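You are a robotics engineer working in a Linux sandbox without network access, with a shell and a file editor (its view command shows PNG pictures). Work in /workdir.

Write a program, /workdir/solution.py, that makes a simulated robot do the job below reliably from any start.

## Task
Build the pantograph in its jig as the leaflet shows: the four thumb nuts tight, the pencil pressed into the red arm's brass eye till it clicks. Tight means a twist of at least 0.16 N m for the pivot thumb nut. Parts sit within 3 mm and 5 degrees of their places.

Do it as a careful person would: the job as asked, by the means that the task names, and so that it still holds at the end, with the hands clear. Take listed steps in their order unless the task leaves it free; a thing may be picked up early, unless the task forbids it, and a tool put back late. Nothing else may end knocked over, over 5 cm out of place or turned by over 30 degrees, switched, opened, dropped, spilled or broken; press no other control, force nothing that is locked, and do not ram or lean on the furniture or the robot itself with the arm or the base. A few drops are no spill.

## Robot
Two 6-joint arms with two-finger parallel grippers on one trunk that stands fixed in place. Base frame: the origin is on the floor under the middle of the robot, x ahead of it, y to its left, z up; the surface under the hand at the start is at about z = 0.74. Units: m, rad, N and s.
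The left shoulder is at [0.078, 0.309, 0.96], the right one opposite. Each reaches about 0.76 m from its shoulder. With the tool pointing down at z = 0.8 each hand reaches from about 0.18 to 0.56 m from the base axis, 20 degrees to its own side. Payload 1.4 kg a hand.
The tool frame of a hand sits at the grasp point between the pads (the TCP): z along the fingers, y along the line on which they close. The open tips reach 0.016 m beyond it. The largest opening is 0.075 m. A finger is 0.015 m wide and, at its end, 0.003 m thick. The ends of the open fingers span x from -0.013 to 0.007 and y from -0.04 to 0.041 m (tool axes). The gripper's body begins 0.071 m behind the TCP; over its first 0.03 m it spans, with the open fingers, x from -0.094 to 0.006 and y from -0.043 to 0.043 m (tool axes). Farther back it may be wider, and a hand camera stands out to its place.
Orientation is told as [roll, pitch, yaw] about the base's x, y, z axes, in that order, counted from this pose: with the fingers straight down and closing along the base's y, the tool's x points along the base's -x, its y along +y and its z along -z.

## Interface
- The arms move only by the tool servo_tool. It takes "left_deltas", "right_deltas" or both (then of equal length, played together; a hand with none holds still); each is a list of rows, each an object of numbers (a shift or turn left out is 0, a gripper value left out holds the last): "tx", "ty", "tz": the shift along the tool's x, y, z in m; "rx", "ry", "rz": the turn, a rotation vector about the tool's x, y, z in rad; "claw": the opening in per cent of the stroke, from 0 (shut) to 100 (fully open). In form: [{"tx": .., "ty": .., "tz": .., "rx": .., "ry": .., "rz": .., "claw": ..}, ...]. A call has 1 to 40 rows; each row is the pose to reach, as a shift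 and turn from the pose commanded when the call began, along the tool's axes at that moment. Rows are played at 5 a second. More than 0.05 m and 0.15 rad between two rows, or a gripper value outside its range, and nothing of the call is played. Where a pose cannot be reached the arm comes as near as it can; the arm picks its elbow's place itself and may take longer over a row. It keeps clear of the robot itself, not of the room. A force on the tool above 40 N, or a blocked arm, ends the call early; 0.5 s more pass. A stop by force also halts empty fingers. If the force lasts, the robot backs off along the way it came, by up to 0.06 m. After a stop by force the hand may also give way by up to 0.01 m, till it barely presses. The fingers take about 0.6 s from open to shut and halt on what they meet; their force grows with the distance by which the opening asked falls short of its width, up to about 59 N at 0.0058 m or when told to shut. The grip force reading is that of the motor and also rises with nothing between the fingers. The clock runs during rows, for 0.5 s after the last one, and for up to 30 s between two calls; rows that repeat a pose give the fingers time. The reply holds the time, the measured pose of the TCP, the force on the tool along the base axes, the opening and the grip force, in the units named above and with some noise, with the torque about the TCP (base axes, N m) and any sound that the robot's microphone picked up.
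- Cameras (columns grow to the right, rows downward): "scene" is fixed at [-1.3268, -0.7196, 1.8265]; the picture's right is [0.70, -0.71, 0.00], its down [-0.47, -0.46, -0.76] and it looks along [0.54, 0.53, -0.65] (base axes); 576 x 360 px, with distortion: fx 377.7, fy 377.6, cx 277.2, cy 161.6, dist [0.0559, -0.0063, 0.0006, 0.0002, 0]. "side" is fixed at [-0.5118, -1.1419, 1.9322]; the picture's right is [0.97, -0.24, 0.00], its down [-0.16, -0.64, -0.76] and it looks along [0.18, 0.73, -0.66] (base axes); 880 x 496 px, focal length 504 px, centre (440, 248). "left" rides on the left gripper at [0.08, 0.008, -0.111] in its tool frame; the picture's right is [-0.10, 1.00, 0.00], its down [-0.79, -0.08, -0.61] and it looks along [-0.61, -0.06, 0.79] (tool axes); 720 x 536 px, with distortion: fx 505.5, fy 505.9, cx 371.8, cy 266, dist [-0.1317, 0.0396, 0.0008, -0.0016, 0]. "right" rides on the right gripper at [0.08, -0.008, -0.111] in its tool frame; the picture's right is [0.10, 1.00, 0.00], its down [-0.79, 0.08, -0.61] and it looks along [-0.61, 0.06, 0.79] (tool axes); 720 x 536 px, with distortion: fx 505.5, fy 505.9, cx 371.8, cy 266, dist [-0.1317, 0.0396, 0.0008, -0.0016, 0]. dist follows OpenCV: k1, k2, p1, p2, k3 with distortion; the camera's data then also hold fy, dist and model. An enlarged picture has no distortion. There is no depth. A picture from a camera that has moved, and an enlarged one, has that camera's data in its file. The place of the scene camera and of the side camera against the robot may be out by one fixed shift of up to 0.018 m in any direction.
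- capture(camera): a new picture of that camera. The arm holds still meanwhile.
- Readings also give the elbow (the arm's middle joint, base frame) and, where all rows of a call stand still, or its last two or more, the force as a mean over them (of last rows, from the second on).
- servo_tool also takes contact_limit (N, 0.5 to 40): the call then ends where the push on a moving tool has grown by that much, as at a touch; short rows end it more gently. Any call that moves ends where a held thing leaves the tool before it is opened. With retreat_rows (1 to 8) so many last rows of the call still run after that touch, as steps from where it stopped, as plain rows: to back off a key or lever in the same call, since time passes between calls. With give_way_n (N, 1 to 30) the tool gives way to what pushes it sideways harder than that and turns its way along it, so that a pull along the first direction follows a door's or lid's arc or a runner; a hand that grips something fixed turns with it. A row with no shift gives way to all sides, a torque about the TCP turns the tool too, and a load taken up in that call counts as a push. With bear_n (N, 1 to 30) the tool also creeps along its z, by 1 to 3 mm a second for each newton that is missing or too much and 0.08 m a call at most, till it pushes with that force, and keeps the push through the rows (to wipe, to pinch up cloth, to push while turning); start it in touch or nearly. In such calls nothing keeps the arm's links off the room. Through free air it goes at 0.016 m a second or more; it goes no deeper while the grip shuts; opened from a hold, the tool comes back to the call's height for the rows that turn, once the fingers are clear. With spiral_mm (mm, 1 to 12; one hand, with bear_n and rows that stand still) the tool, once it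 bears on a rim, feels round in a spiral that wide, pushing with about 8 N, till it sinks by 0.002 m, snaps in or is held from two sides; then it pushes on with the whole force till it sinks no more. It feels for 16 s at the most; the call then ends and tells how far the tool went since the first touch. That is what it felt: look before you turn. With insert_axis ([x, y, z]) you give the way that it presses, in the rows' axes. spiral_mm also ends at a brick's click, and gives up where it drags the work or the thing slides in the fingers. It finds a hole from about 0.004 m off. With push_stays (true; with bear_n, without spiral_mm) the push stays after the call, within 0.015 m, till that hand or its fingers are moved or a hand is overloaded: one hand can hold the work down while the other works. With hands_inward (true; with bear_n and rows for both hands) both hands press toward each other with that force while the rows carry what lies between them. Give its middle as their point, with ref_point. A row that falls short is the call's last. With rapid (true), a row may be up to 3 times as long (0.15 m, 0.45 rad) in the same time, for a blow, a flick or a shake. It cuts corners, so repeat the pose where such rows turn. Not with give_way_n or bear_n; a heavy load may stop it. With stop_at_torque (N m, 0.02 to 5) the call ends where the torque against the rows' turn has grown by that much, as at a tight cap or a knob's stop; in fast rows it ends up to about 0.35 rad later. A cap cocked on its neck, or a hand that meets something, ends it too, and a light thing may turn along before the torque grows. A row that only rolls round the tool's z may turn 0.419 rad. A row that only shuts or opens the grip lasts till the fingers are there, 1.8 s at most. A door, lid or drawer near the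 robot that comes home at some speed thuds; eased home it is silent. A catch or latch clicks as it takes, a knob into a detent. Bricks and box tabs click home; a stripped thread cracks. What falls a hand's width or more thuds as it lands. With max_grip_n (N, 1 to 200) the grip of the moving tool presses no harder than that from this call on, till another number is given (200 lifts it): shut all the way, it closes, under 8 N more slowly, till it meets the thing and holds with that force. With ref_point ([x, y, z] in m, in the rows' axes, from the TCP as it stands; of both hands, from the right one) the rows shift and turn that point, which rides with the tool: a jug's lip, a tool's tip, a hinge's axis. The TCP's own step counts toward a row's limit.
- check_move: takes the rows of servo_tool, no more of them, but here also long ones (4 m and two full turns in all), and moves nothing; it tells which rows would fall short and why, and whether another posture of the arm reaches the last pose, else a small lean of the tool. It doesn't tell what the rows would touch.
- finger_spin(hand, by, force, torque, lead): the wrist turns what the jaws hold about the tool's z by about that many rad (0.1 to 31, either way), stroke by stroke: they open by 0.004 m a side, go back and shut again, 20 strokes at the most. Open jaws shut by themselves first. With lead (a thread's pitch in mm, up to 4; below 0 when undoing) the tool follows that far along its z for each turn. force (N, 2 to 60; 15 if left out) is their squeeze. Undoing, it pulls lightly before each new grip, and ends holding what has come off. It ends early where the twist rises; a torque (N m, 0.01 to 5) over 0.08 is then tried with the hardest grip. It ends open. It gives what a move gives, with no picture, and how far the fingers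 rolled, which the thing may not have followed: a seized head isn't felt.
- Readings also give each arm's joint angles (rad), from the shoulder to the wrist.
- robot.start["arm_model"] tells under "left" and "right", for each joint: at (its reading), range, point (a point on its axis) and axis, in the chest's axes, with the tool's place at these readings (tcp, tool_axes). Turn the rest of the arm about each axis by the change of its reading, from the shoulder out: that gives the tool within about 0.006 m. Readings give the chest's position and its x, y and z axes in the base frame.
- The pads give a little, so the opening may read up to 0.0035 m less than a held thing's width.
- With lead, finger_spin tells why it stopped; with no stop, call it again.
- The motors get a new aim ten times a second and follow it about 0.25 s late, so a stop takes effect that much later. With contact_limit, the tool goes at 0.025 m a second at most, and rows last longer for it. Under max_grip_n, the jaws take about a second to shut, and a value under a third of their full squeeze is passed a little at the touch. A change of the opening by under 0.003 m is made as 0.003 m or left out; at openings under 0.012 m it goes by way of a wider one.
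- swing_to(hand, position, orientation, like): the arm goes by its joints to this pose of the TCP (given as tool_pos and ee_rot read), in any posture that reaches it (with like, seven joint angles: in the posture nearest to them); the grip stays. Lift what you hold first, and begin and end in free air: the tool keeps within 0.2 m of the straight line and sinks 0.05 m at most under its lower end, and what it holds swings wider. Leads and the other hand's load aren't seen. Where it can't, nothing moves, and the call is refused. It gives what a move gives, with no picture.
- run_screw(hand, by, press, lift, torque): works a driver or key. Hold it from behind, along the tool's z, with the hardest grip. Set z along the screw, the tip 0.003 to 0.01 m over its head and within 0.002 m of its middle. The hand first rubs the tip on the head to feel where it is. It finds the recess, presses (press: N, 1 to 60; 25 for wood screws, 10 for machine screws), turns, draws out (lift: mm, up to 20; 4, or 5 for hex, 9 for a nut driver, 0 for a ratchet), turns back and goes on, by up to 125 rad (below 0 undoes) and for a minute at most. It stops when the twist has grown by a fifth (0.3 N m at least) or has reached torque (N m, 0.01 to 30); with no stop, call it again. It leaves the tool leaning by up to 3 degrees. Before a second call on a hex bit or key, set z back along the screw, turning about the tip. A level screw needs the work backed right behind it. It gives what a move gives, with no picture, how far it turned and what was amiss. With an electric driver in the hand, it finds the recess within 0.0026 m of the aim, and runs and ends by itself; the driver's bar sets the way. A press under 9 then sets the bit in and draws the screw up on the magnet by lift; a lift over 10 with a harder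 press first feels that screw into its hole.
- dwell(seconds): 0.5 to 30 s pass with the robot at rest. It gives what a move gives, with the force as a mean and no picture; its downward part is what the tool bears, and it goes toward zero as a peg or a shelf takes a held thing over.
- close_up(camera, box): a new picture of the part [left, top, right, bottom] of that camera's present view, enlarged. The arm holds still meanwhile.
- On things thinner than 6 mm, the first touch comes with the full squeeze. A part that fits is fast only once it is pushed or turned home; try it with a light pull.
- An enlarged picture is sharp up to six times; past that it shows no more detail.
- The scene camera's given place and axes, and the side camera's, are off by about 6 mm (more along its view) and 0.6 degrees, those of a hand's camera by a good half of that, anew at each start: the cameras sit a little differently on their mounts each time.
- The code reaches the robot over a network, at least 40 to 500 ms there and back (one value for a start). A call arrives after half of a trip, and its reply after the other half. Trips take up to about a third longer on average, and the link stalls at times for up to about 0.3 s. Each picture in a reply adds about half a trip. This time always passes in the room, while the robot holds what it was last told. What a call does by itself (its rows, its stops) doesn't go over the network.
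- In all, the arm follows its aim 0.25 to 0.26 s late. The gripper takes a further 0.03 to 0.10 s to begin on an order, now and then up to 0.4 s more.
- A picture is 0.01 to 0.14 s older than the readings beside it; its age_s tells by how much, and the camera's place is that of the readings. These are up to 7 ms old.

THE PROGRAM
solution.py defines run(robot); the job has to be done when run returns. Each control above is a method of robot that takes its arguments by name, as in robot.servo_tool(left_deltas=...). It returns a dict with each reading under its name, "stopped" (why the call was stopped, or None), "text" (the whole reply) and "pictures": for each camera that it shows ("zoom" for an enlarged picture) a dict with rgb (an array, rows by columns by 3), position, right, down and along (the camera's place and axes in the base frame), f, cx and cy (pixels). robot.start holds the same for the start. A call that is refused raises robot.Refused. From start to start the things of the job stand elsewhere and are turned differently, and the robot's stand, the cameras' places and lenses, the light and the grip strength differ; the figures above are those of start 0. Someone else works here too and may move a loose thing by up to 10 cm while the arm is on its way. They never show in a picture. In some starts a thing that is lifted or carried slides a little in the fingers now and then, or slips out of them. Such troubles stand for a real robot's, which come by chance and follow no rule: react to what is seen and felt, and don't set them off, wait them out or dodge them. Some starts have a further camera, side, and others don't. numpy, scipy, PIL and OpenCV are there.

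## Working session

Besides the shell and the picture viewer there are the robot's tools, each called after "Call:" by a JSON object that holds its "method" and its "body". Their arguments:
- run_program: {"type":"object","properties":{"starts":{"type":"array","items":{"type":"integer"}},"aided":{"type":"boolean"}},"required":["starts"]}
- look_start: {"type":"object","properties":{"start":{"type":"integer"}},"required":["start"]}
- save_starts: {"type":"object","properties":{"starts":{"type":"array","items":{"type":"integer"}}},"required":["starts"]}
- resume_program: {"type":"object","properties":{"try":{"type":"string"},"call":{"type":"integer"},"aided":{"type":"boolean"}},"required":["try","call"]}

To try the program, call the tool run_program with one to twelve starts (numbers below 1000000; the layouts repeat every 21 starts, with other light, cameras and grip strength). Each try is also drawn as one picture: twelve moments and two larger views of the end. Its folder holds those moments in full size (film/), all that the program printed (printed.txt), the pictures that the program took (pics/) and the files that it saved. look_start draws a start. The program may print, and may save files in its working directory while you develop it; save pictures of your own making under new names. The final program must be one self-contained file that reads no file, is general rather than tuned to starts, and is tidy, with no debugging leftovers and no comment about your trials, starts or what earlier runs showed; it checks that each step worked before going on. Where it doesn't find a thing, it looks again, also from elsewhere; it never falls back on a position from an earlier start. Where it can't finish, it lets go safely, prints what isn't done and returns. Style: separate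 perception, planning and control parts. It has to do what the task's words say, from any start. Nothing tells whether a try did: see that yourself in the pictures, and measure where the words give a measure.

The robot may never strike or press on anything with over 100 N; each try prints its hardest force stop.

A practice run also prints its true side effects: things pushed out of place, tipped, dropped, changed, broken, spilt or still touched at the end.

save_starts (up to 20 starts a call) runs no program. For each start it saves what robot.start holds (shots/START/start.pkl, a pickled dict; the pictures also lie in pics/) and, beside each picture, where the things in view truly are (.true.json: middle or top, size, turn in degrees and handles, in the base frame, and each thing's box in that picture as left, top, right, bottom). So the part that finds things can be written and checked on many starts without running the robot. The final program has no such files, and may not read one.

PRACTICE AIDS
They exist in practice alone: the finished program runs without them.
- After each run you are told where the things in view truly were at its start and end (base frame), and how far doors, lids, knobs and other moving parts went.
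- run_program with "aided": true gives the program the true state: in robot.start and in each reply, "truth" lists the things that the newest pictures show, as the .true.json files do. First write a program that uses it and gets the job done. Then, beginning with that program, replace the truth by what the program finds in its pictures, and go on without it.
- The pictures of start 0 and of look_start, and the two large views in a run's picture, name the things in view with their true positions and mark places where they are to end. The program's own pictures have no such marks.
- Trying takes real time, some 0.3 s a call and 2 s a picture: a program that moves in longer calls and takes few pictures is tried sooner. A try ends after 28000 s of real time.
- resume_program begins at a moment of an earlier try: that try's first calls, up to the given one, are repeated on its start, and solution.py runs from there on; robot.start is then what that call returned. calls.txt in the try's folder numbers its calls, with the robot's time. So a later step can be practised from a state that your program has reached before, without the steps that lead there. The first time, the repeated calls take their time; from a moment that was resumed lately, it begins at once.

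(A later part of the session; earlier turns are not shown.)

```bash
cd /workdir; cat src/45_calibration.py src/50_scene.py
```

```text
# ----------------------------------------------------------------------------
# Perception: where a hand truly is. A Kalman filter learns from the pictures how each
# arm differs from its readings.
# ----------------------------------------------------------------------------

PLAY = np.array([3.7, 1, 1, 1, 2, 1.4]) / 1000
WORK_POINT = np.array([0.42, 0, 0.8])


class Calibration:
    """Joint offsets, flex under weight, gear play, base and camera poses, and a local remainder."""
    OFFSET, FLEX, SLACK, BASE, CAMERA, LOCAL = (slice(6 * k, 6 * k + 6) for k in range(6))
    LOCAL_SPREAD = spread(0.0015, 0.0025)

    def __init__(self, chain, mount):
        self.chain, self.mount = chain, mount
        self.x = np.zeros(36)
        self.x[self.FLEX] = np.array([0, 0.6, 0.3, 3, 3, 0]) / 1000
        self.x[self.SLACK] = np.array([3.7, 0.9, 0, 0, 2, 1.4]) / 1000
        self.P = np.diag(np.r_[15, 25, 25, 55, 40, 55, 0.1, 0.6, 1.5, 4, 4, 0.1, 0.8, 0.5, 0.5, 0.7, 0.7, 0.5,
                               40, 40, 8, 7, 7, 50, 3, 3, 3, 6, 6, 6, np.zeros(6)] ** 2) / 1e6
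        self.P[self.LOCAL, self.LOCAL] = self.LOCAL_SPREAD
        self.last = self.last_fix = None

    def base(self, x):
        return pose(WORK_POINT) @ from_twist(x[self.BASE]) @ pose(-WORK_POINT)

    def tool(self, q, slack, x=None, weight=None):
        x = self.x if x is None else x
        weight = self.chain.weight(q) if weight is None else weight
        T = self.base(x) @ self.chain.tool(q + x[self.OFFSET] + x[self.FLEX] * weight + x[self.SLACK] * slack)
        return pose(T[:3, 3] + x[self.LOCAL][:3], rot(x[self.LOCAL][3:]) @ T[:3, :3])

    def camera(self, q, slack, x=None, weight=None):
        x = self.x if x is None else x
        return self.tool(q, slack, x, weight) @ self.mount @ from_twist(x[self.CAMERA])

    def motors(self, T):
        """The readings at which the tool stands at T, with the gear play centred; T may hold many poses."""
        x, T = self.x, np.array(T)
        T[..., :3, 3] -= x[self.LOCAL][:3]
        T[..., :3, :3] = rot(-x[self.LOCAL][3:]) @ T[..., :3, :3]
        q = self.chain.joints(inv(self.base(x)) @ T) - x[self.OFFSET]
        if q.ndim > 1:
            return q - x[self.FLEX] * (0, 10, 5.5, 0.4, 0, 0)
        return q - x[self.FLEX] * self.chain.weight(q - x[self.FLEX] * self.chain.weight(q))

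    def drift(self, q):
        """Forgets the local remainder by as much as the hand has moved."""
        T = self.chain.tool(q)
        step = to_twist(inv(T if self.last is None else self.last) @ T)
        keep = np.exp(-0.03 - (norm(step[:3]) + 0.15 * norm(step[3:])) / 0.4)
        self.last = T
        scale = np.ones(36)
        scale[self.LOCAL] = keep
        self.x, self.P = self.x * scale, self.P * np.outer(scale, scale)
        self.P[self.LOCAL, self.LOCAL] += (1 - keep ** 2) * self.LOCAL_SPREAD

    def sensitivity(self, q, slack, body):
        """How a body's apparent pose, in its own axes, changes with each parameter."""
        weight = self.chain.weight(q)
        seen = inv(self.camera(q, slack, self.x, weight)) @ body
        columns = [inv(body) @ self.camera(q, slack, self.x + 1e-6 * d, weight) @ seen for d in np.eye(36)]
        return -1e6 * np.array([(T[0, 3], T[1, 3], T[2, 3], T[2, 1], T[0, 2], T[1, 0]) for T in columns]).T

    def doubt(self, H):
        return H @ self.P @ H.T

    def learn(self, H, covariance, miss, information):
        """Takes in a fit that was made with the prior covariance and ended miss away from the prior."""
        stiffness = np.linalg.inv(covariance)
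        gain = self.P @ H.T @ stiffness
        self.x = self.x + gain @ miss
        self.P = self.P - gain @ (covariance - np.linalg.inv(stiffness + information)) @ gain.T
        self.P = (self.P + self.P.T) / 2

    def observe(self, H, miss, noise):
        gain = self.P @ H.T @ np.linalg.inv(self.doubt(H) + noise)
        self.x, self.P = self.x + gain @ miss, self.P - gain @ H @ self.P
        self.P = (self.P + self.P.T) / 2

# ----------------------------------------------------------------------------
# Perception: the scene as it is known, kept up to date from the hand cameras
# ----------------------------------------------------------------------------

class Thing:
    def __init__(self, kind, T, score=1.0):
        self.kind, self.pose, self.score = kind, T, score
        self.seat, self.misses = None, 0

    @property
    def shape(self):
        return SHAPES[self.kind]

    @property
    def solids(self):
        return self.shape.at(self.pose)

    @property
    def middle(self):
        return self.solids[0].middle

    def matches(self, finding):
        apart = apply(inv(self.pose), apply(finding.pose, self.shape.solids[0].middle)) - self.shape.solids[0].middle
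        return finding.kind == self.kind and norm(apart * ((0.1, 1, 1) if self.kind in BARS else 1)) < 0.016


def pixel_doubt(picture, T, covariance, points):
    """How far, in pixels, the visible points of a body may lie from where they are expected."""
    at = picture.project(apply(T, points))
    J = np.stack([picture.project(apply(T @ from_twist(d * 1e-5), points)) - at for d in np.eye(6)], -1) / 1e-5
    variance = np.einsum("nak,kl,nal->n", J, covariance, J)[picture.shows(at)]
    return float(np.sqrt(np.percentile(variance, 80))) if len(variance) else 0.0


class Scene:
    GRID = np.stack(np.meshgrid(np.arange(-0.348, 0.65, 0.004), np.arange(-0.748, 0.95, 0.004), -JIG_THICKNESS,
                                indexing="ij"), -1)[:, :, 0]

    def __init__(self):
        self.jig = None
        self.things = []
        self.table_colours = {}
        self.seen_table, self.seen_white = np.zeros((2, *self.GRID.shape[:2]), bool)

    def loose(self, *kinds):
        return sorted((thing for thing in self.things if thing.kind in kinds and thing.seat is None),
                      key=lambda thing: -thing.score)

    def seated(self, seat):
        return next((thing for thing in self.things if thing.seat == seat), None)

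    def on_board(self, point):
        place = apply(inv(self.jig), point)[:2]
        return bool((BOARD[0, :2] < place).all() and (place < BOARD[2, :2]).all())

    def fixtures(self):
        """The jig, its prop, and the rails under the arms that lie on their rest."""
        solids = SHAPES["board"].at(self.jig @ pose(BOARD.mean(0))) + SHAPES["prop"].at(self.jig @ PROP)
        for thing in self.loose(*BARS):
            if not self.on_board(thing.middle):
                solids += [SHAPES["rail"].solids[0].at(thing.pose @ pose(X * x)) for x in (-0.045, 0.045)]
        return solids

    def paper(self):
        """The cells of the table that the leaflet covers."""
        covered = self.seen_white & ~self.seen_table & (self.GRID[..., 0] > BOARD[2, 0] + 0.02)
        covered = cv2.morphologyEx(covered.astype(np.uint8), cv2.MORPH_CLOSE, np.ones((15, 15), np.uint8))
        return cv2.morphologyEx(covered * ~self.seen_table, cv2.MORPH_OPEN, np.ones((13, 13), np.uint8)) > 0

    def view(self, arm, data):
        """A picture from where the camera truly is, with the gripper masked."""
        arm.calibration.drift(arm.q)
        picture, tool = Picture(data, arm.calibration.camera(arm.q, arm.slack)), arm.pose
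        if arm.held:
            arm.held.pose = tool @ arm.hold
        return picture.without([solid.at(tool) for solid in fingers(arm.opening) + [RAIL]], picture.f[0] / 100)

    def materials(self, arm, picture):
        colour = table_colour(picture) if picture.dist.any() or arm.name not in self.table_colours else None
        if colour is not None:
            self.table_colours[arm.name] = colour
        return Materials(picture, self.table_colours.get(arm.name, USUAL_TABLE))

    def locate_hand(self, arm, picture):
        """Corrects the arm's calibration, and the picture's pose, by the jig's edges."""
        calibration, found = arm.calibration, None
        edges = jig_edges([thing.seat for thing in self.things])
        if self.jig is None:
            found = detect_jig(picture)
            if found is None:
                return False
            self.jig = pose([*found.pose[:2, 3], TABLE + JIG_THICKNESS], rz(heading(found.pose[:, 0])))
        H = calibration.sensitivity(arm.q, arm.slack, self.jig)
        covariance = calibration.doubt(H) + spread(0.0001, 0.0003)
        reach, guess = 2.5 * pixel_doubt(picture, self.jig, covariance, edges.point), self.jig
        if found or calibration.last_fix is None or reach > picture.f[0] / 12:
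            found = found or detect_jig(picture)
            if found is None:
                return False
            reach, guess = 4, found.pose
        hiding = [solid for thing in self.things for solid in thing.solids] + SHAPES["prop"].at(self.jig @ PROP)
        fit = fit_edges([(picture.without(hiding, picture.f[0] / 120), lambda eye: edges)], guess, covariance,
                        narrowing(max(reach, picture.f[0] / 80)), self.jig)
        if fit.support < 0.6 or fit.count < 25:
            return False
        calibration.learn(H, covariance, to_twist(inv(self.jig) @ fit.pose), fit.information)
        calibration.last_fix = fit
        picture.pose = self.jig @ inv(fit.pose) @ picture.pose
        return True

    def floor_at(self, picture, pixel):
        """The height and the material of what a small thing at a pixel would stand on."""
        point = picture.on_level(pixel, self.jig[2, 3] + 0.004)[0]
        place = apply(inv(self.jig), point)[:2]
        if self.on_board(point):
            return self.jig[2, 3], "wood"
        return TABLE, "table" if (WORK_AREA[0] < place).all() and (place < WORK_AREA[1]).all() else None

    def search(self, arm, picture, kinds):
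        """Takes in the things of some kinds that a picture shows, and returns them. Drops those that have gone."""
        materials = self.materials(arm, picture)
        board, prop = self.fixtures()[:2]
        known = [solid for thing in self.things if thing.seat or thing is arm.held or thing.kind in BARS
                 for solid in thing.solids]
        found = find_things(picture.without(blockers=[board]), materials, lambda pixel: self.floor_at(picture, pixel),
                            kinds, known + [prop])
        found, seen = [self.sunk(picture, finding) for finding in found], []
        for thing in self.loose(*kinds):
            if thing is not arm.held and not any(map(thing.matches, found)) and self.has_gone(thing, picture, materials):
                self.things.remove(thing)
        for finding in found:
            distance = norm(finding.pose[:3, 3] - picture.eye)
            score = finding.score - 0.3 * distance
            if distance > 0.5:
                continue
            known = next((thing for thing in self.things if thing.matches(finding)), None)
            if known is None:
                known = Thing(finding.kind, finding.pose, score)
                self.things.append(known)
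            if known.seat is None and known is not arm.held and score > known.score - 0.03:
                known.pose, known.score = finding.pose, score
                seen.append(known)
        pixels = picture.project(apply(self.jig, self.GRID))
        shown = picture.shows(pixels)
        self.seen_table |= shown & (picture.sample(materials["table"], pixels) > 0.9)
        self.seen_white |= shown & (picture.sample(materials["white"], pixels) > 0.6)
        return seen

    def sunk(self, picture, finding):
        """A post that seems to stand over a socket stands lower, with its foot in it or, if square to it, its block."""
        if finding.kind not in POSTS or finding.pose[2, 2] < 0.9:
            return finding
        middle = apply(finding.pose, SHAPES[finding.kind].solids[0].middle)
        square_on = abs(wrap(heading((inv(self.jig) @ finding.pose)[:, 0]), np.pi / 2)) < 0.1
        point = picture.on_level(picture.project(middle), middle[2] - (0.016 if square_on else 0.008))[0]
        sockets = apply(self.jig, [SEAT[seat] for seat in POST_SEATS])
        if abs(sockets - point)[:, :2].max(1).min() > 0.007:
            return finding
        return finding._replace(pose=shifted(finding.pose, point - middle))

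    def has_gone(self, thing, picture, materials):
        others = [solid for other in self.things if other is not thing for solid in other.solids]
        if picture.without(blockers=others).sees(apply(thing.pose, thing.shape.skin)).mean() < 0.8:
            return False
        reach = int(0.005 * picture.scale(thing.middle))
        return match_outline(picture, materials, thing.shape, thing.pose, reach).cover < 0.3

    def measure(self, picture, materials, thing):
        """Fits a loose thing near where it is known, as this camera sees it. None if it is hidden."""
        others = [solid for other in self.things if other is not thing for solid in other.solids]
        picture, scale = picture.without(blockers=others + self.fixtures()[:1]), picture.scale(thing.middle)
        if picture.sees(apply(thing.pose, thing.shape.skin)).mean() < (0.1 if thing.kind in BARS else 0.35):
            return None
        if thing.kind in BARS:
            return refine(picture, thing.shape, thing.pose, 0.005 * scale, 0.01, rise=0.002)
        match = match_outline(picture, materials, thing.shape, thing.pose, int(0.012 * scale), firmness=2)
        return max((refine(picture, thing.shape, T, 0.002 * scale, 0.04, 0.003, 0.002) for T in (match.pose, thing.pose)),
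                   key=lambda fit: fit.merit)

    def doubt(self, thing):
        """A thing that is missed again and again is dropped."""
        thing.score, thing.misses = thing.score - 0.15, thing.misses + 1
        if thing.score < 0.25 and thing in self.things:
            self.things.remove(thing)

    def measure_seated(self, picture, thing, place):
        """Fits a thing in its place, at the height at which it fits best."""
        others = [solid for other in self.things if other is not thing and other.seat for solid in other.solids]
        picture = picture.without(blockers=others + self.fixtures()[:1])
        scale, fits = picture.scale(place[:3, 3]), []
        for rise in (0, 0.003, 0.006, 0.009, 0.014):
            T = shifted(place, Z * rise)
            slant = 0.01 if thing.kind in BARS else 0.03
            covariance = in_own_axes(T, (0.0007, 0.0007, 0.002), slant, thing.shape.middle)
            fits.append(fit_edges([(picture, thing.shape.edges)], T, covariance,
                                  narrowing(max(0.0025 * scale, 5), 3 * thing.shape.roughness * scale)))
        return max(fits, key=lambda fit: fit.support * min(fit.count, 30))


def tool_picture(arm, data):
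    """A picture in the tool's frame."""
    calibration = arm.calibration
    return Picture(data, calibration.mount @ from_twist(calibration.x[Calibration.CAMERA])).without([RAIL])


def locate_fingers(arm, pictures):
    """Corrects the camera's mount by the fingers' edges in pairs of a picture and the opening."""
    views = [(tool_picture(arm, data), lambda eye, edges=finger_edges(opening): edges) for data, opening in pictures]
    H = np.zeros((6, 36))
    H[:, Calibration.CAMERA] = -adjoint(views[0][0].pose)
    covariance = arm.calibration.doubt(H) + spread(0.0001, 0.0003)
    fit = fit_edges(views, np.eye(4), covariance, (24, 16, 12, 8, 5, 3, 2, 2), noise=0.8)
    if fit.support > 0.6:
        arm.calibration.learn(H, covariance, to_twist(fit.pose), fit.information)
    return fit.support > 0.6


def locate_held(arm, data):
    """Fits the held thing's pose in the tool's frame. It can slide and swing between the pads, and a round one can roll."""
    shape, hold, grasp = arm.held.shape, arm.hold, arm.grasp
    pads = fingers(grasp.width + 0.0008)
    picture = tool_picture(arm, data).without(pads if arm.held.kind in POSTS else (), 4, pads)
    pad = apply(hold, grasp.point)
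    across = hold[:3, 0] if arm.held.kind in BARS else unit(np.cross(Y, pad - picture.eye))
    scale = picture.scale(hold[:3, 3])

    def fit_from(slide, swing, shift, turn):
        covariance = in_own_axes(hold, (shift, 0.0004, shift), (0.008, turn, 0.008), grasp.point)
        covariance[5, 5] += (0.12 * grasp.round * (len(symmetries_of(arm.held.kind)) == 4)) ** 2
        guess = shifted(turned(hold, Y * swing, pad), across * slide)
        return fit_edges([(picture, shape.edges)], guess, covariance, narrowing(0.004 * scale, 3 * shape.roughness * scale), hold)

    near = fit_from(0, 0, 0.0015, 0.05)
    swings = (0,) if near.support > 0.7 else (0, -0.2, 0.2, -0.4, 0.4)
    far = max((fit_from(slide, swing, 0.004, 0.2) for slide in np.linspace(-0.01, 0.01, 5) for swing in swings),
              key=lambda fit: fit.merit)
    return far if far.merit > 1.1 * near.merit and far.support > min(0.78, near.support + 0.22) else near
```

```bash
cd /workdir; cat src/30_vision.py src/35_jig.py
```

```text
# ----------------------------------------------------------------------------
# Perception: pictures, and the fitting of edge models to them
# ----------------------------------------------------------------------------

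class Fit(namedtuple("Fit", "pose information support count")):
    @property
    def merit(self):
        return self.support * self.count ** 0.5


def reported_pose(data):
    u, _, vt = np.linalg.svd(np.stack([data["right"], data["down"], data["along"]], 1))
    return pose(data["position"], u @ vt)


class Picture:
    """One picture, with its lens, its camera's pose and what hides parts of it."""

    def __init__(self, data, camera):
        self.rgb, self.pose = np.asarray(data["rgb"]), camera
        self.height, self.width = self.rgb.shape[:2]
        self.f = np.array([data["f"], data.get("fy", data["f"])])
        self.centre = np.array([data["cx"], data["cy"]]) - 0.5
        self.dist = np.array(data.get("dist", np.zeros(5)), float)
        self.smooth = cv2.GaussianBlur(self.rgb.astype(np.float32), (0, 0), 0.8)
        self.hidden = np.zeros((self.height, self.width), np.uint8)
        self.blockers = []

    @property
    def eye(self):
        return self.pose[:3, 3]

    def project(self, points):
        p = (np.asarray(points, float) - self.eye) @ self.pose[:3, :3]
        xy = p[..., :2] / np.maximum(p[..., 2:], 1e-3)
        x, y = xy[..., 0], xy[..., 1]
        r2 = np.minimum(x * x + y * y, 1.5)
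        k1, k2, p1, p2, k3 = self.dist
        gain = 1 + r2 * (k1 + r2 * (k2 + r2 * k3))
        near = r2 < 1.5
        bent = np.stack([x * gain + near * (2 * p1 * x * y + p2 * (r2 + 2 * x * x)),
                         y * gain + near * (2 * p2 * x * y + p1 * (r2 + 2 * y * y))], -1)
        return self.centre + self.f * bent

    def rays(self, pixels):
        K = np.array([[self.f[0], 0, self.centre[0]], [0, self.f[1], self.centre[1]], [0, 0, 1]])
        xy = cv2.undistortPointsIter(np.array(pixels, float).reshape(-1, 1, 2), K, self.dist,
                                     None, None, (3, 30, 1e-8)).reshape(-1, 2)
        return unit(np.c_[xy, np.ones(len(xy))]) @ self.pose[:3, :3].T

    def on_level(self, pixels, z):
        rays = self.rays(pixels)
        return self.eye + rays * ((z - self.eye[2]) / np.minimum(rays[:, 2], -1e-3))[:, None]

    def nearest(self, pixel, point, firmness):
        """What a pixel shows nearest to a point, where a change of height counts firmness times as much."""
        ray = self.rays(pixel)[0]
        weighted = ray * (1, 1, firmness ** 2)
        return self.eye + ray * ((point - self.eye) @ weighted) / (ray @ weighted)

    def scale(self, point):
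        """Pixels per metre at a point."""
        return self.f[0] / max((point - self.eye) @ self.pose[:3, 2], 0.02)

    def shows(self, pixels, border=2):
        at = np.round(np.clip(pixels, -9, 9999)).astype(int)
        u, v = at[..., 0], at[..., 1]
        inside = (u >= border) & (v >= border) & (u < self.width - border) & (v < self.height - border)
        return inside & (self.hidden[np.clip(v, 0, self.height - 1), np.clip(u, 0, self.width - 1)] == 0)

    def sees(self, points):
        seen = self.shows(self.project(points))
        for solid in self.blockers:
            seen &= ~solid.hides(points, self.eye, -0.0003)
        return seen

    def sample(self, image, pixels):
        at = np.asarray(pixels, np.float32).reshape(len(pixels), -1, 2)
        found = cv2.remap(image, at[..., 0], at[..., 1], cv2.INTER_LINEAR, borderMode=cv2.BORDER_REPLICATE)
        return found.reshape(np.shape(pixels)[:-1] + image.shape[2:])

    def colours(self, pixels):
        return self.sample(self.smooth, pixels)

    def paint(self, mask, points, grow=0):
        """Fills the convex outline of some points in a mask."""
        ahead = (points - self.eye) @ self.pose[:3, 2] > 0.005
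        if ahead.sum() >= 3:
            outline = cv2.convexHull(np.clip(self.project(points[ahead]), -4000, 4000).astype(np.float32))
            outline = np.round(outline * 4).astype(np.int32)
            cv2.fillConvexPoly(mask, outline, 1, shift=2)
            if grow >= 1:
                cv2.polylines(mask, [outline], True, 1, int(2 * grow), shift=2)
        return mask

    def without(self, solids=(), grow=3, blockers=()):
        """A copy in which the outlines of some solids are hidden, and all that lies behind the blockers."""
        other = copy.copy(self)
        other.hidden, other.blockers = self.hidden.copy(), self.blockers + list(blockers)
        for solid in solids:
            other.paint(other.hidden, solid.corners, grow)
        return other


def seek_edges(picture, edges, T, reach):
    """Looks across each model edge for the picture's edge, up to reach pixels away."""
    edges = some(edges, picture.sees(apply(T, edges.point)))
    placed = moved(edges, T)
    at = picture.project(placed.point)
    along = unit(picture.project(placed.point + placed.tangent * 1e-4) - at)
    normal = np.c_[-along[:, 1], along[:, 0]]
    inward = picture.project(placed.point + placed.inward * 1e-4) - at
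    normal *= np.where((normal * inward).sum(1) < 0, -1, 1)[:, None]
    keep = picture.shows(at + 2 * normal) & picture.shows(at - 2 * normal)
    if not keep.any():
        return np.zeros((0, 3)), np.zeros((0, 2)), np.zeros((0, 2)), np.zeros(0)
    at, normal, along, colour = at[keep], normal[keep], along[keep], edges.colour[keep]
    steps = np.arange(-reach - 2, reach + 2.01, 0.5)
    track = at[:, None] + normal[:, None] * steps[:, None]
    values = sum(picture.colours(track + k * along[:, None]) for k in (-1, 0, 1)) / 3
    slope = np.gradient(values, 0.5, axis=1) / np.sqrt(values.mean(2, keepdims=True) + 10)
    strength = np.where(colour.any(1)[:, None], np.einsum("nsc,nc->ns", slope, colour), np.linalg.norm(slope, axis=2))
    strength *= picture.shows(track, 0)
    peak = np.zeros(strength.shape, bool)
    peak[:, 2:-2] = (strength[:, 2:-2] >= strength[:, 1:-3]) & (strength[:, 2:-2] > strength[:, 3:-1])
    merit = np.sqrt(np.maximum(strength, 0)) * peak * np.exp(-0.6 * (steps / reach) ** 2)
    best, rows = merit.argmax(1), np.arange(len(at))
    top = strength[rows, best] * peak[rows, best]
    mass = np.maximum(strength - 0.6 * top[:, None], 0) * (abs(steps - steps[best, None]) <= 1.5)
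    offset = (mass * steps).sum(1) / (mass.sum(1) + 1e-9)
    return edges.point[keep], at + normal * offset[:, None], normal, np.clip((top - 0.15) / 0.35, 0, 1)


def balanced_share(met, normals):
    """The share of edge points that are met. Those of a rare direction count more, as they alone fix a slide."""
    rarity = (normals @ np.linalg.inv(normals.T @ normals + 5 * np.eye(2)) * normals).sum(1)
    return float(np.average(met, weights=rarity))


def fit_edges(views, T, covariance, reaches, prior=None, noise=0.5, swell=0.0001):
    """Fits one pose to views: pairs of a picture and a model that maps the eye to its visible edges.

    All edges may seem to lie too far in or out together, by about swell.
    """
    prior = T if prior is None else prior
    stiffness = np.linalg.inv(covariance)
    for reach in reaches:
        found = [seek_edges(picture, model(apply(inv(T), picture.eye)), T, reach) for picture, model in views]
        count = sum(len(f[0]) for f in found)
        if count < 6:
            return Fit(prior, np.zeros((6, 6)), 0.0, count)
        for tolerance in (0.6, 0.35, 0.25):
            rows, misses, weights, swellings = [], [], [], []
            for (picture, _), (points, pixels, normal, weight) in zip(views, found):
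                at = picture.project(apply(T, points) + np.vstack([0 * X, T[:3, :3].T * 1e-5])[:, None])
                slope = ((at[1:] - at[0]) * normal).sum(2).T / 1e-5
                rows.append(np.c_[slope, np.cross(points, slope)])
                misses.append(((pixels - at[0]) * normal).sum(1))
                weights.append(weight)
                swellings.append(np.linalg.norm(slope, axis=1) * swell)
            J, miss, weight, swelling = map(np.concatenate, (rows, misses, weights, swellings))
            limit = max(reach * tolerance, 0.5)
            trust = weight / (1 + (miss / limit) ** 2) ** 2 / max(noise, reach / 4) ** 2
            shared = trust * swelling
            weighted = J.T * trust - np.outer(J.T @ shared, shared) / (1 + shared @ swelling)
            information = weighted @ J
            step = np.linalg.solve(information + stiffness, weighted @ miss - stiffness @ to_twist(inv(prior) @ T))
            T = T @ from_twist(step)
    met = (weight > 0.3) & (abs(miss - J @ step) < max(1.0, reach / 2.2))
    return Fit(T, information, balanced_share(met, np.vstack([normal for _, _, normal, _ in found])), count)


def narrowing(first, last=2):
    """Search reaches from first down to last pixels."""
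    last = float(np.clip(last, 2, 20))
    first = float(np.clip(first, last, 50))
    return [int(round(r)) for r in np.geomspace(first, last, 2 + int(np.log(first / last) / 0.45))]

WOOD = (1, 0.3, 0)


def jig_edges(taken=()):
    parts = [line_edges(a, b, BOARD.mean(0) - (a + b) / 2, int(norm(b - a) / 0.009), WOOD, 0.02)
             for a, b in zip(BOARD, np.roll(BOARD, -1, 0))]
    parts += [outline_edges(square(SEAT[s], 0.0184), 6, DARK) for s in POST_SEATS if s not in taken]
    parts += [ring_edges(screw, 0.005, 12, DARK) for screw in SCREWS]
    parts.append(ring_edges(SEAT["pencil"], 0.0058, 14, DARK))
    if "anchor" not in taken:
        parts.append(outline_edges(square(SEAT["anchor"], 0.0325), 8, DARK))
    return join(parts)


def dark_spots(picture):
    """Pixels of small dark spots that lie in light wood."""
    red = picture.smooth[..., 0]
    around = cv2.morphologyEx(red, cv2.MORPH_CLOSE, np.ones((45, 45), np.uint8))
    count, labels, stats, centres = cv2.connectedComponentsWithStats((red < 0.76 * around).astype(np.uint8))
    spots = []
    for (_, _, w, h, area), centre in zip(stats[1:], centres[1:]):
        place = picture.on_level(centre, TABLE + JIG_THICKNESS)[0]
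        size = area / picture.scale(place) ** 2
        if not 1.5e-5 < size < 1.5e-3 or max(w, h) > 3.5 * min(w, h):
            continue
        a = np.arange(16) * np.pi / 8
        ring = picture.colours(centre + (0.8 * np.array([w, h]) + 3) * np.c_[np.cos(a), np.sin(a)])
        wood = (ring[:, 0] > 1.15 * ring[:, 2]) & (ring[:, 1] > 0.68 * ring[:, 0]) & (ring[:, 0] > ring[:, 1])
        if wood.mean() > 0.55:
            spots.append(centre)
    return np.array(spots).reshape(-1, 2)


def detect_jig(picture):
    """Finds the jig without a guess: its pose as this picture's camera pose has it, or None."""
    spots = dark_spots(picture)
    if len(spots) < 3:
        return None
    marks = np.vstack([list(SEAT.values()), SCREWS])
    seen = picture.on_level(spots, TABLE + JIG_THICKNESS) @ [1, 1j, 0]
    known = marks @ [1, 1j, 0]
    guesses = {}
    for i, j in itertools.combinations(range(len(seen)), 2):
        for k, m in itertools.permutations(range(len(known)), 2):
            turn = (seen[j] - seen[i]) / (known[m] - known[k])
            if abs(abs(turn) - 1) > 0.22 or abs(np.angle(turn)) > 0.9:
                continue
            gaps = abs(seen[:, None] - (seen[i] + (known - known[k]) * turn))
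            pairs = tuple((int(s), n) for n, s in enumerate(gaps.argmin(0)) if gaps[s, n] < 0.018)
            if len(pairs) >= 3:
                origin = seen[i] - known[k] * turn
                guesses[pairs] = pose((origin.real, origin.imag, TABLE + JIG_THICKNESS), rz(np.angle(turn)))
    edges, best = jig_edges(), None
    for pairs in sorted(guesses, key=len, reverse=True)[:10]:
        T, (s, n) = guesses[pairs], np.array(pairs).T
        for _ in range(4):
            at = picture.project(apply(T, marks[n]))
            J = np.stack([(picture.project(apply(T @ from_twist(d * 1e-5), marks[n])) - at).ravel() / 1e-5
                          for d in np.eye(6)], 1)
            miss = spots[s] - at
            trust = np.repeat(1 / (9 + 0.2 * (miss ** 2).sum(1)), 2)
            stiffness = np.linalg.inv(spread(0.04, 0.06))
            T = T @ from_twist(np.linalg.solve(J.T @ (J * trust[:, None]) + stiffness, J.T @ (trust * miss.ravel())
                                               - stiffness @ to_twist(inv(guesses[pairs]) @ T)))
        fit = fit_edges([(picture, lambda eye: edges)], T, spread(0.03, 0.08), (12, 8, 5, 3, 2))
        if fit.support > 0.6 and fit.count > 60 and (best is None or fit.support > best.support):
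            best = fit
        if best and best.support > 0.85:
            break
    return best
```

```bash
cd /workdir; cat src/40_parts.py; cat dev/h.py
```

```text
# ----------------------------------------------------------------------------
# Perception: finding loose things by their colours and outlines
# ----------------------------------------------------------------------------

# Limits on the logarithms of a pixel's light, red, blue (each over green) and cyan (blue over red),
# all against the table's. A material may have several sets of limits.
MATERIALS = {
    "black": ({"light": (-9, -0.25), "red": (0.09, 0.38), "blue": (-0.05, 0.4)},
              {"light": (-9, -0.62), "red": (0.01, 0.54), "blue": (-0.22, 0.4), "cyan": (-9, 0.08)}),
    "white": ({"light": (-0.4, 9), "red": (0.1, 0.37), "blue": (-0.04, 0.4)},),
    "steel": ({"light": (-0.6, 9), "red": (0.08, 0.38), "blue": (-0.05, 0.4)},),
    "teal": ({"light": (-9, 0.3), "cyan": (0.075, 0.7), "red": (-0.7, 0.05), "blue": (-0.06, 0.28)},
             {"light": (-0.5, 0.45), "cyan": (-0.03, 0.7), "red": (-0.1, 0.13), "blue": (0.07, 0.25)}),
    "blue": ({"red": (-0.9, 0.12), "blue": (0.28, 9)},),
    "red": ({"red": (0.6, 9), "blue": (-0.09, 0.4)},),
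    "yellow": ({"light": (0, 9), "red": (0.08, 0.5), "blue": (-9, -0.24)},),
    "gold": ({"red": (0.1, 1.0), "blue": (-9, -0.45)}, {"red": (0.08, 0.42), "blue": (-9, -0.27)}),
    "brown": ({"light": (-9, 0.2), "red": (0.47, 0.85), "blue": (-0.55, -0.08)},),
    "wood": ({"light": (-0.4, 9), "red": (0.15, 0.52), "blue": (-0.27, -0.04)},),
    "table": ({"light": (-0.7, 9), "red": (-0.08, 0.09), "blue": (-0.14, 0.09), "cyan": (-0.2, 0.1)},),
}
USUAL_TABLE = np.array([115, 148, 125])
Finding = namedtuple("Finding", "kind pose score")
Match = namedtuple("Match", "gain cover pose")


def table_colour(picture):
    colours = picture.smooth[::4, ::4][picture.hidden[::4, ::4] == 0]
    red, green, blue = colours.T
    table = colours[(green > 1.1 * red) & (green > 1.02 * blue) & (blue > 0.85 * red) & (green > 50)]
    return np.median(table, 0) if len(table) > 600 else None


class Materials(dict):
    """For each material, how well each pixel fits it: from 0 to 1, and 0 where hidden."""

    def __init__(self, picture, table):
        red, green, blue = np.log((picture.smooth + 4) / (table + 4)).astype(np.float32).transpose(2, 0, 1)
        glare = np.clip((picture.smooth[..., 1] - 215) / 40, 0, 1)
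        self.channels = {"light": green, "red": red - green, "blue": (blue - green) * (1 + 0.7 * glare), "cyan": blue - red}
        self.visible = (picture.hidden == 0).astype(np.float32)

    def __missing__(self, stuff):
        fits = [np.minimum.reduce([np.minimum(self.channels[name] - low, high - self.channels[name])
                                   / (0.25 if name == "light" else 0.06) for name, (low, high) in limits.items()])
                for limits in MATERIALS[stuff]]
        self[stuff] = np.clip(0.5 + np.maximum.reduce(fits), 0, 1) * self.visible
        return self[stuff]


def window(image, low, high):
    """A part of an image, with zeros beyond its border."""
    return cv2.warpAffine(image, np.array([[1.0, 0, -low[0]], [0, 1, -low[1]]]), tuple(map(int, high - low)),
                          flags=cv2.INTER_NEAREST)


def match_outline(picture, materials, shape, T, reach=0, firmness=100):
    """How well a shape covers its materials, at the best shift within reach pixels, and its pose there."""
    pieces = [(piece.stuff, piece.solid.at(T)) for piece in shape.pieces if piece.solid]
    middle = pieces[0][1].middle
    rim = int(np.clip(0.004 * picture.scale(middle), 3, 14))
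    at = np.clip(picture.project(apply(T, shape.corners)), -300, 1000)
    low, high = at.min(0).astype(int) - rim - 1, at.max(0).astype(int) + rim + 2
    labels = np.zeros((high - low)[::-1], np.uint8)
    stuffs = list(dict.fromkeys(stuff for stuff, _ in pieces))
    for stuff, solid in sorted(pieces, key=lambda piece: -norm(piece[1].middle - picture.eye)):
        outline = cv2.convexHull(((picture.project(solid.corners) - low) * 4).round().astype(np.int32))
        cv2.fillConvexPoly(labels, outline, 1 + stuffs.index(stuff), shift=2)
    gain = 0
    ground = np.maximum(*(window(materials[stuff], low - reach, high + reach) for stuff in ("table", "wood")))
    for label, stuff in enumerate(stuffs, 1):
        inside = (labels == label).astype(np.float32)
        around = cv2.dilate(inside, np.ones((2 * rim + 1, 2 * rim + 1), np.uint8)) * (labels == 0)
        image = window(materials[stuff], low - reach, high + reach)
        gain += (cv2.matchTemplate(image, inside - 0.4 * around, cv2.TM_CCORR)
                 - 0.5 * cv2.matchTemplate(ground * (1 - image), inside, cv2.TM_CCORR))
    _, best, _, place = cv2.minMaxLoc(gain)
    point = picture.nearest(picture.project(middle) + place - reach, middle, firmness)
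    return Match(best, best / (1 + np.count_nonzero(labels)), shifted(T, point - middle))


def surrounded(picture, materials, centre, radius, stuff):
    """The share of a material on a visible circle of pixels."""
    pixels = centre + radius * ring_edges(0, 1, 48).point[:, :2]
    shown = picture.shows(pixels)
    return picture.sample(materials[stuff], pixels)[shown].sum() / max(shown.sum(), 20)


@functools.cache
def resting_poses(kind):
    """The ways in which a thing may rest on a floor at z = 0, with its main piece over the origin."""
    steps = np.arange(24) * np.pi / 12
    turns = [rz(a) for a in steps[:{"thumb nut": 1, "pencil": 0, "post holder": 12}.get(kind, 6)]]
    tilts = {"pivot post": (1.57, 1.05), "tracer post": (1.57, 1.05), "anchor block": (1.57,), "pencil": (1.75, 1.35)}
    turns += [rz(a) @ ry(tilt) for a in steps for tilt in tilts.get(kind, ())]
    shape = SHAPES[kind]
    return [pose(-R @ shape.solids[0].middle * (1, 1, 0) - Z * (shape.corners @ R[2]).min(), R) for R in turns]


def in_own_axes(T, shift, turn, about):
    """The covariance of T's twist, from deviations in the base's axes at one of its points."""
    carry = adjoint(inv(T) @ pose(apply(T, about)))
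    return carry @ spread(shift, turn) @ carry.T


def refine(picture, shape, T, reach, tilt, shift=0.01, rise=0.0004):
    covariance = in_own_axes(T, (shift, shift, rise), (tilt, tilt, 0.2), shape.solids[0].middle)
    return fit_edges([(picture, shape.edges)], T, covariance, narrowing(reach, 3 * shape.roughness * picture.scale(T[:3, 3])))


def blobs(mask, thinnest=3):
    mask = cv2.morphologyEx(mask.astype(np.uint8), cv2.MORPH_OPEN, np.ones((thinnest, thinnest), np.uint8))
    count, labels, stats, centres = cv2.connectedComponentsWithStats(mask)
    return [(labels == k, stats[k], centres[k]) for k in np.argsort(-stats[:, 4])[:40] if k and stats[k, 4] > 40]


def rate(picture, materials, kind, fit):
    """How much a fitted pose explains, and how far it can be believed."""
    shape = SHAPES[kind]
    shown = picture.shows(picture.project(apply(fit.pose, shape.corners))).mean()
    rare = 0.3 < fit.pose[2, 2] < 0.9 or (kind == "anchor block" and fit.pose[2, 2] < 0.9)
    match = match_outline(picture, materials, shape, fit.pose, 1)
    return (match.gain * (0.5 + fit.support) * (0.85 if rare else 1),
            Finding(kind, fit.pose, min(0.5 * (match.cover + fit.support * shown), 0.25 + fit.support)))


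def best_pose(picture, materials, kind, pixel, floor, reach):
    """Tries all ways of resting for a thing whose main piece shows near a pixel."""
    shape, matches = SHAPES[kind], []
    for rest in resting_poses(kind):
        point = picture.on_level(pixel, floor + apply(rest, shape.solids[0].middle)[2])[0]
        matches.append(match_outline(picture, materials, shape, shifted(rest, (*point[:2], floor)), reach))
    matches.sort(key=lambda match: -match.gain)
    if matches[0].cover < 0.3:
        return None
    tried = matches[:2]
    for tilted in (lambda T: T[2, 2] > 0.9, lambda T: abs(T[2, 2]) < 0.3):
        tried += [m for m in matches[2:] if tilted(m.pose) and m.gain > 0.75 * matches[0].gain][:1]
    scale = picture.scale(matches[0].pose[:3, 3])
    fits = [refine(picture, shape, m.pose, max(3, 0.0025 * scale), tilt=0.02 if m.pose[2, 2] > 0.9 else 0.08) for m in tried]
    return max((rate(picture, materials, kind, fit) for fit in fits), key=lambda rated: rated[0])[1]


def find_compact(picture, materials, kind, floor_at, known=()):
    """Finds things of a kind that is about as long as wide. floor_at maps a pixel to the floor under it."""
    shape, found, seeds = SHAPES[kind], [], []
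    main = shape.solids[0]
    explained = np.zeros_like(picture.hidden)
    for solid in known:
        picture.paint(explained, solid.corners, 2)
    for thinnest in (3, 3, *(int(picture.f[0] / parts) | 1 for parts in (75, 46))):
        mask = (materials[shape.pieces[0].stuff] > 0.5) & (explained == 0)
        for _, (_, _, width, height, area), centre in blobs(mask, thinnest):
            floor, ground = floor_at(centre)
            size = picture.scale(picture.on_level(centre, floor)[0]) * main.radius
            if not 0.4 < area / size ** 2 < 9 or max(width, height) > 8 * size:
                continue
            ground = "brown" if kind == "pencil in stand" else ground
            if ground is None or surrounded(picture, materials, centre, max(width, height) / 2 + 0.3 * size, ground) < 0.2:
                continue
            if any(norm(centre - seed) < 0.25 * size for seed in seeds):
                continue
            seeds.append(centre)
            reach = int(max(0.5 * size, max(width, height) / 2 - 0.5 * size))
            finding = best_pose(picture, materials, kind, centre, floor, reach)
            if finding and finding.score > (0.62 if kind == "thumb nut" else 0.55):
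                found.append(finding)
                picture.paint(explained, apply(finding.pose, shape.corners), 3)
    return found


def find_bars(picture, materials, kind, top):
    """Finds the arms of a kind whose top faces lie about at a given height."""
    shape, found = SHAPES[kind], []
    stuff, half = materials[shape.pieces[0].stuff], shape.pieces[0].half[0]
    for mask, _, _ in blobs(stuff > 0.5)[:4]:
        points = picture.on_level(np.argwhere(mask)[::7, ::-1], top - 0.001)
        middle = np.median(points, 0)
        for _ in range(3):
            _, sizes, axes = np.linalg.svd(points - points.mean(0), full_matrices=False)
            aside = abs((points - middle) @ axes[1])
            points, middle = points[aside <= max(0.013, np.median(aside))], points.mean(0)
        length, width = sizes[:2] / np.sqrt(len(points))
        if length < 0.014 or not 0.003 < width < 0.009:
            continue
        axis = -axes[0] * np.sign(axes[0, 0])
        along = np.arange(-0.35, 0.35, 0.002)
        pixels = picture.project(middle + axis * along[:, None, None] + axes[1] * np.array([-0.0055, 0.0055])[:, None])
        profile = (2 * picture.sample(stuff, pixels).max(1) - 1) * picture.shows(pixels).all(1)
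        apart = abs(along - along[:, None])
        score = (np.where(apart < half, 1, -1.0 * (apart < half + 0.02)) * profile).sum(1)
        best = score.argmax()
        if (score > score[best] - 1.5).sum() > 8 or score[best] < 22:
            continue
        T = pose((middle + axis * along[best]) * (1, 1, 0) + Z * (top - ARM_THICKNESS), rz(heading(axis)))
        fit = refine(picture, shape, T, 0.003 * picture.scale(middle), tilt=0.01)
        if fit.support > 0.7:
            T = fit.pose
            if kind == "pencil arm":
                ends = apply(T, [[(side * PITCH, y, ARM_THICKNESS) for y in (-0.006, 0.006)] for side in (1, -1)])
                red = (2 * picture.sample(stuff, picture.project(ends)).mean(1) - 1) * picture.shows(picture.project(ends)).all(1)
                T = T @ pose(R=rz(np.pi * (red[0] > red[1] + 0.5)))
            found.append(Finding(kind, T, fit.support * min(1.0, 0.5 + score[best] * 0.0006 / half)))
    return found


def find_things(picture, materials, floor_at, kinds, ignored=()):
    """Finds things of some kinds. Large ones come first, as their colours also fit smaller ones."""
    found = []
    for kind in BARS + ("post holder", "pencil in stand", "anchor block", "tracer post", "pivot post", "thumb nut", "pencil"):
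        if kind in kinds or kind == "anchor arm":
            known = [solid for finding in found for solid in SHAPES[finding.kind].at(finding.pose)
                     if finding.kind != "post holder"] + list(ignored)
            found += (find_bars(picture, materials, kind, REST_TOP + ARM_THICKNESS) if kind in BARS
                      else find_compact(picture, materials, kind, floor_at, known))
    return found
import sys; sys.path.insert(0,'/workdir/dev')
sys.dont_write_bytecode=True
import panto
from panto import *
import traceback
exec(open('/workdir/dev/dbg.py').read())
class Spy:
    def __init__(s,robot,n=0):
        s.r=robot; s.n=n; s.npic=0; s.start=robot.start; s.Refused=robot.Refused; s.log=[]; s.clock=0; s.truth=robot.start.get('truth')
    def __getattr__(s,name):
        if name.startswith('__'): raise AttributeError(name)
        f=getattr(s.r,name)
        def call(**kw):
            r=f(**kw); s.n+=1; s.npic+=name in('capture','close_up')
            s.clock=r.get('clock',s.clock); s.truth=r.get('truth',s.truth)
            s.log.append((s.n,name,kw,{k:v for k,v in r.items() if k!='pictures'}))
            return r
        return call
def checkpoint(w,label):
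    spy=w.arms[0].robot
    for a in w.arms: a.robot=None
    pickle.dump((spy.n,w),open(f'ck_{label}.pkl','wb'))
    for a in w.arms: a.robot=spy
    print(f'[ck {label} call {spy.n} t={spy.clock:.0f}]')
def restore(robot,path):
    n,w=pickle.load(open(path,'rb'))
    spy=Spy(robot,n)
    for a in w.arms: a.robot=spy; a.__dict__.setdefault('clicked',False); a.__dict__.setdefault('in_step',True)
    return spy,w
def savelog(spy): pickle.dump(spy.log,open('log.pkl','wb'))
def mm(v): return np.round(np.array(v)*1000,1)
def describe(T):
    return f'{mm(T[:3,3])} yaw {np.degrees(heading(T[:3,0])):.0f} tilt {np.degrees(np.arccos(np.clip(T[2,2],-1,1))):.1f}'
def tooldesc(T):
    return f'{mm(T[:3,3])} lean {np.degrees(np.arccos(np.clip(-T[2,2],-1,1))):.0f} yaw {np.degrees(heading(T[:3,1]))-90:.0f}'
def seat_pose(S,name): return S.jig@pose(SEAT[name]-Z*JIG_THICKNESS)
def near_truth(spy,kind,p):
    ts=[t for t in (spy.truth or []) if kind in t['name']]
    return min(ts,key=lambda t:norm(np.array(t['centre'])-p)) if ts else None
def tr(spy,kind,p):
    t=near_truth(spy,kind,p)
    return t and (t['centre'],t['yaw'],t['tilt'],t['foot_top_z'])
def extra(r):
    return ' | '.join(l for l in r['text'].split('\n') if not any(l.startswith(k) for k in('left_','right_','chest','clock','right joints','left joints','stops so far')))
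def choose(w,kind,goal):
    ms=[(plan_move(w.scene,w.arms,t,goal),t) for t in w.scene.loose(kind)]
    ms=[x for x in ms if x[0]]
    return min(ms,key=lambda x:x[0].cost)
def say(step,t,m):
    print(step.name,m.arm.name,'final' if m.final else 'RELAY',round(m.cost,1),m.grasp.width,tooldesc(t.pose@m.grasp.tool),'->',tooldesc(m.goal@m.grasp.tool))
def heldpic(arm):
    tp=tool_picture(arm,arm.last_picture); return draw(tp,[(shown(tp,arm.held.shape,arm.hold),(0,0,255))])
def seenpic(w,arm,t):
    p=w.scene.view(arm,arm.last_picture); return draw(p,[(shown(p,t.shape,t.pose),(0,0,255))])
def small(ims,n,name,k=0.5): montage([cv2.resize(i,None,fx=k,fy=k,interpolation=cv2.INTER_AREA) for i in ims],n,name)
def get(w,step,ims):
    for k in range(3):
        try: return get1(w,step,ims)
        except Trouble as e:
            print('TROUBLE',e)
            for a in w.arms:
                if not a.parked: a.move(shifted(a.pose,Z*0.04))
def get1(w,step,ims):
    goal=w.scene.jig@step.place
    while True:
        m,t=choose(w,step.kind,goal); w.inspect(m.arm,t,t.pose@m.grasp.tool)
        m,t=choose(w,step.kind,goal); say(step,t,m); arm=m.arm
        ex=w.examine
        def spyex(arm,t):
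            try: ex(arm,t)
            finally: ims.append(seenpic(w,arm,t)); print(' seen',describe(t.pose))
        w.examine=spyex
        try: w.pick(t,m)
        finally: del w.examine
        fit=w.carry(arm,m.goal,0.04); ims.append(heldpic(arm))
        print(' held',arm.opening,round(fit.support,2),fit.count,mm(to_twist(arm.hold@m.grasp.tool)))
        if m.final: return m,t
        w.lay_down(arm,m.goal); w.let_go(arm)
def trace(w,spy):
    """Prints what the skills do."""
    import functools
    def wrapm(cls,name,after):
        f=getattr(cls,name)
        if hasattr(f,'orig'): f=f.orig
        def g(self,*a,**k):
            r=f(self,*a,**k); after(self,r,*a); return r
        g.orig=f; setattr(cls,name,g)
    def pre(): return f'[{spy.n} {spy.clock:.0f}s]'
    wrapm(Worker,'check_hold',lambda s,fit,arm:print(pre(),'  hold',round(fit.support,2),fit.count,mm(to_twist(arm.hold@arm.grasp.tool)),arm.opening))
    def worked(arm,r,stages,point,*a):
        T=arm.load; print(pre(),'  work',mm(apply(inv(w.scene.jig),apply(T,point))),'tilt',round(np.degrees(np.arccos(np.clip(T[2,2],-1,1))),1),spy.log[-1][3][arm.name+'_contact_force'],extra(spy.log[-1][3]))
    wrapm(Arm,'work',worked)
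    def ran(arm,r,*a):
        kw=spy.log[-1][2]; rep=spy.log[-1][3]
        if kw.get('max_grip_n')==TURNING_GRIP: print(pre(),'  stroke',arm.twist,arm.opening,rep[arm.name+'_contact_force'],extra(rep))
        elif extra(rep): print(pre(),'  note',extra(rep))
    wrapm(Arm,'run',ran)
def short(T): return f'{np.round(T[:3,3]*1000).astype(int)} L{np.degrees(np.arccos(np.clip(-T[2,2],-1,1))):.0f} y{np.degrees(wrap(heading(T[:3,1])-np.pi/2)):.0f}'
def watch(job,spy,pics=True):
    """Logs what the job does, saves checkpoints and overlay pictures."""
    def pre(): return f'[{spy.n} {spy.clock:.0f}s]'
    def wrapm(cls,name,before=None,after=None):
        f=getattr(cls,name); f=getattr(f,'orig',f)
        def g(self,*a,**k):
            if before: before(self,*a)
            r=f(self,*a,**k)
            if after: after(self,r,*a)
            return r
        g.orig=f; setattr(cls,name,g)
    def wrapf(name,after):
        f=getattr(panto,name); f=getattr(f,'orig',f)
        def g(*a,**k):
            r=f(*a,**k); after(r,*a); return r
        g.orig=f; setattr(panto,name,g)
    os.makedirs('o',exist_ok=True)
    def save(tag,im): cv2.imwrite(f'o/{spy.n:04d}_{tag}.jpg',im)
    def ck(self,step):
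        sb=self.setbacks; self.setbacks=None
        checkpoint(self,f'{spy.n}'); self.setbacks=sb
        print(pre(),'STEP',step.name,flush=True); savelog(spy)
    wrapm(Job,'perform',ck)
    wrapm(Job,'regroup',lambda s,step:print(pre(),'REGROUP',[(a.name,a.held and a.held.kind,a.opening) for a in s.arms if not a.parked]))
    wrapm(Worker,'prepare',None,lambda s,r:print(pre(),'prepared',describe(s.scene.jig),[(t.kind[:8],round(t.score,2),*np.round(t.middle[:2]*100).astype(int).tolist()) for t in s.scene.things]))
    wrapm(Worker,'survey',lambda s,*a:print(pre(),'survey'))
    wrapm(Worker,'seek',lambda s,k,p,e:print(pre(),'seek',mm(p)))
    wrapm(Worker,'inspect',None,lambda s,r,arm,t,*a:None if t in r else print(pre(),' inspect: not seen',t.kind,mm(t.middle),t in s.scene.things))
    wrapm(Worker,'pick',lambda s,t,m:print(pre(),' pick',t.kind,round(t.score,2),m.arm.name,'final' if m.final else 'RELAY',round(m.cost,1),m.grasp.width,'rough'*m.grasp.rough,short(t.pose@m.grasp.tool),'->',m.goal is not None and short(m.goal@m.grasp.tool),'lying'*int(t.pose[2,2]<0.9)))
    wrapm(Worker,'press',lambda s,p,*a:print(pre(),' press',mm(apply(inv(s.scene.jig),p))))
    def measured(s,fit,pic,mat,t):
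        if fit is None: print(pre(),'  measure hidden'); save('meas',draw(pic,[(shown(pic,t.shape,t.pose),(0,0,255))])); return
        print(pre(),'  measure',t.kind,round(fit.support,2),fit.count,mm(fit.pose[:3,3]-t.pose[:3,3]),describe(fit.pose))
        save('meas',draw(pic,[(shown(pic,t.shape,fit.pose),(0,0,255))]))
    wrapm(Scene,'measure',None,measured)
    def seated(s,fit,pic,t,T):
        print(pre(),'  seated',t.kind,round(fit.support,2),fit.count,mm(apply(fit.pose,t.shape.middle)-apply(T,t.shape.middle)))
        save('seat',draw(pic,[(shown(pic,t.shape,fit.pose),(0,0,255))]))
    wrapm(Scene,'measure_seated',None,seated)
    def held(fit,arm,data):
        d=to_twist(fit.pose@arm.grasp.tool)
        print(pre(),'  hold',round(fit.support,2),fit.count,mm(d[:3]),np.round(np.degrees(d[3:]),1),arm.opening)
        tp=tool_picture(arm,data); save('hold',draw(tp,[(shown(tp,arm.held.shape,fit.pose),(0,0,255))]))
    wrapf('locate_held',held)
    def worked(arm,r,stages,point,*a):
        T=arm.load; print(pre(),'  work',mm(apply(inv(job.scene.jig),apply(T,point))),'tilt',round(np.degrees(np.arccos(np.clip(T[2,2],-1,1))),1),spy.log[-1][3][arm.name+'_contact_force'],extra(spy.log[-1][3]))
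    wrapm(Arm,'work',None,worked)
    strokes=[]
    def ran(arm,r,*a):
        rep=spy.log[-1][3]
        if extra(rep): print(pre(),'  note',extra(rep)[:200])
    wrapm(Arm,'run',None,ran)
    wrapf('plan_strokes',lambda p,*a:(strokes.clear(),print(pre(),' strokes',p and (p.arm.name,np.round(np.degrees(p[2:]))))))
    tw=getattr(Fitter.twist,'orig',Fitter.twist)
    def twist(arm,stroke,pad):
        n=len(spy.log); r=tw(arm,stroke,pad); rep=spy.log[n][3]
        strokes.append(f"{rep[arm.name+'_ft_torque'][2]:.2f}"+(f'!{np.linalg.norm(stroke-arm.q,axis=1).argmin()}/{len(stroke)}' if r else ''))
        if r and extra(rep).count('|'): print(pre(),'  note',extra(rep)[:250])
        return r
    twist.orig=tw; Fitter.twist=staticmethod(twist)
    tg=getattr(Fitter.tighten,'orig',Fitter.tighten)
    def tighten(s,*a):
        try: return tg(s,*a)
        finally: print(pre(),'  twists',' '.join(strokes))
    tighten.orig=tg; Fitter.tighten=tighten
def dump_cases(job,spy):
    """Saves the state at each perception call, to be run again offline."""
    import zlib
    os.makedirs('cases',exist_ok=True)
    def put(tag,pic,**kw):
        saved=[(a.robot,a.last_picture) for a in job.arms]; sb=job.setbacks; job.setbacks=None
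        for a in job.arms: a.robot=a.last_picture=None
        d=dict(kw,job=job,n=spy.n,npic=spy.npic,tag=tag,pose=pic and pic.pose,hidden=pic and pic.hidden)
        open(f'cases/{spy.n:04d}_{tag}.z','wb').write(zlib.compress(pickle.dumps(d),1))
        for a,(r,l) in zip(job.arms,saved): a.robot,a.last_picture=r,l
        job.setbacks=sb
    def hook(cls,name,f):
        g=getattr(cls,name)
        def h(*a,**k): f(*a,**k); return g(*a,**k)
        h.orig=getattr(g,'orig',g); setattr(cls,name,h)
    hook(Scene,'search',lambda s,arm,pic,kinds,*a,**k:put('search',pic,arm=arm,kinds=tuple(kinds),caller=sys._getframe(2).f_code.co_name))
    hook(Scene,'measure',lambda s,pic,mat,t:put('measure',pic,thing=t,T=t.pose))
    hook(Scene,'measure_seated',lambda s,pic,t,T,*a,**k:put('seated',pic,thing=t,T=T))
    hook(panto,'locate_held',lambda arm,data:put('held',None,arm=arm))
def case(run,n,tag=''):
    import zlib,types
    f=n if isinstance(n,str) else glob.glob(f'/workdir/runs/{run}/cases/{n:04d}_{tag}*.z')[0]
    c=types.SimpleNamespace(**pickle.loads(zlib.decompress(open(f,'rb').read())))
    c.run=run; c.data=load_pic(pic_files(run)[c.npic-1]); c.scene=c.job.scene
    if c.pose is not None: c.pic=Picture(c.data,c.pose); c.pic.hidden=c.hidden
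    return c
def pic_files(run): return sorted((f for f in glob.glob(f'/workdir/runs/{run}/pics/*.png') if not os.path.basename(f).startswith('000_')),key=lambda f:int(os.path.basename(f).split('_')[0]))
def load_pic(f):
    d=json.load(open(f[:-4]+'.json')); d['rgb']=cv2.imread(f)[...,::-1].copy(); return d
def play(robot,path=None,until=None,most=None):
    if most: panto.MOST_FAILURES=most
    if path:
        spy,job=restore(robot,path); job.setbacks=(Trouble,robot.Refused)
    else:
        spy=Spy(robot); job=Job(spy)
    watch(job,spy); dump_cases(job,spy)
    if until:
        ns=Job.next_step
        Job.next_step=lambda s:None if until in s.done else ns(s)
    try:
        job.build(); job.withdraw()
    except Exception:
        traceback.print_exc(file=sys.stdout)
    savelog(spy)
    out=sys.stdout
    print(' '*6000+'RESULT',f'{spy.clock:.0f}s',dict(job.failures),'undone',[s.name for g in LEAFLET for s in g if s.name not in job.done])
```

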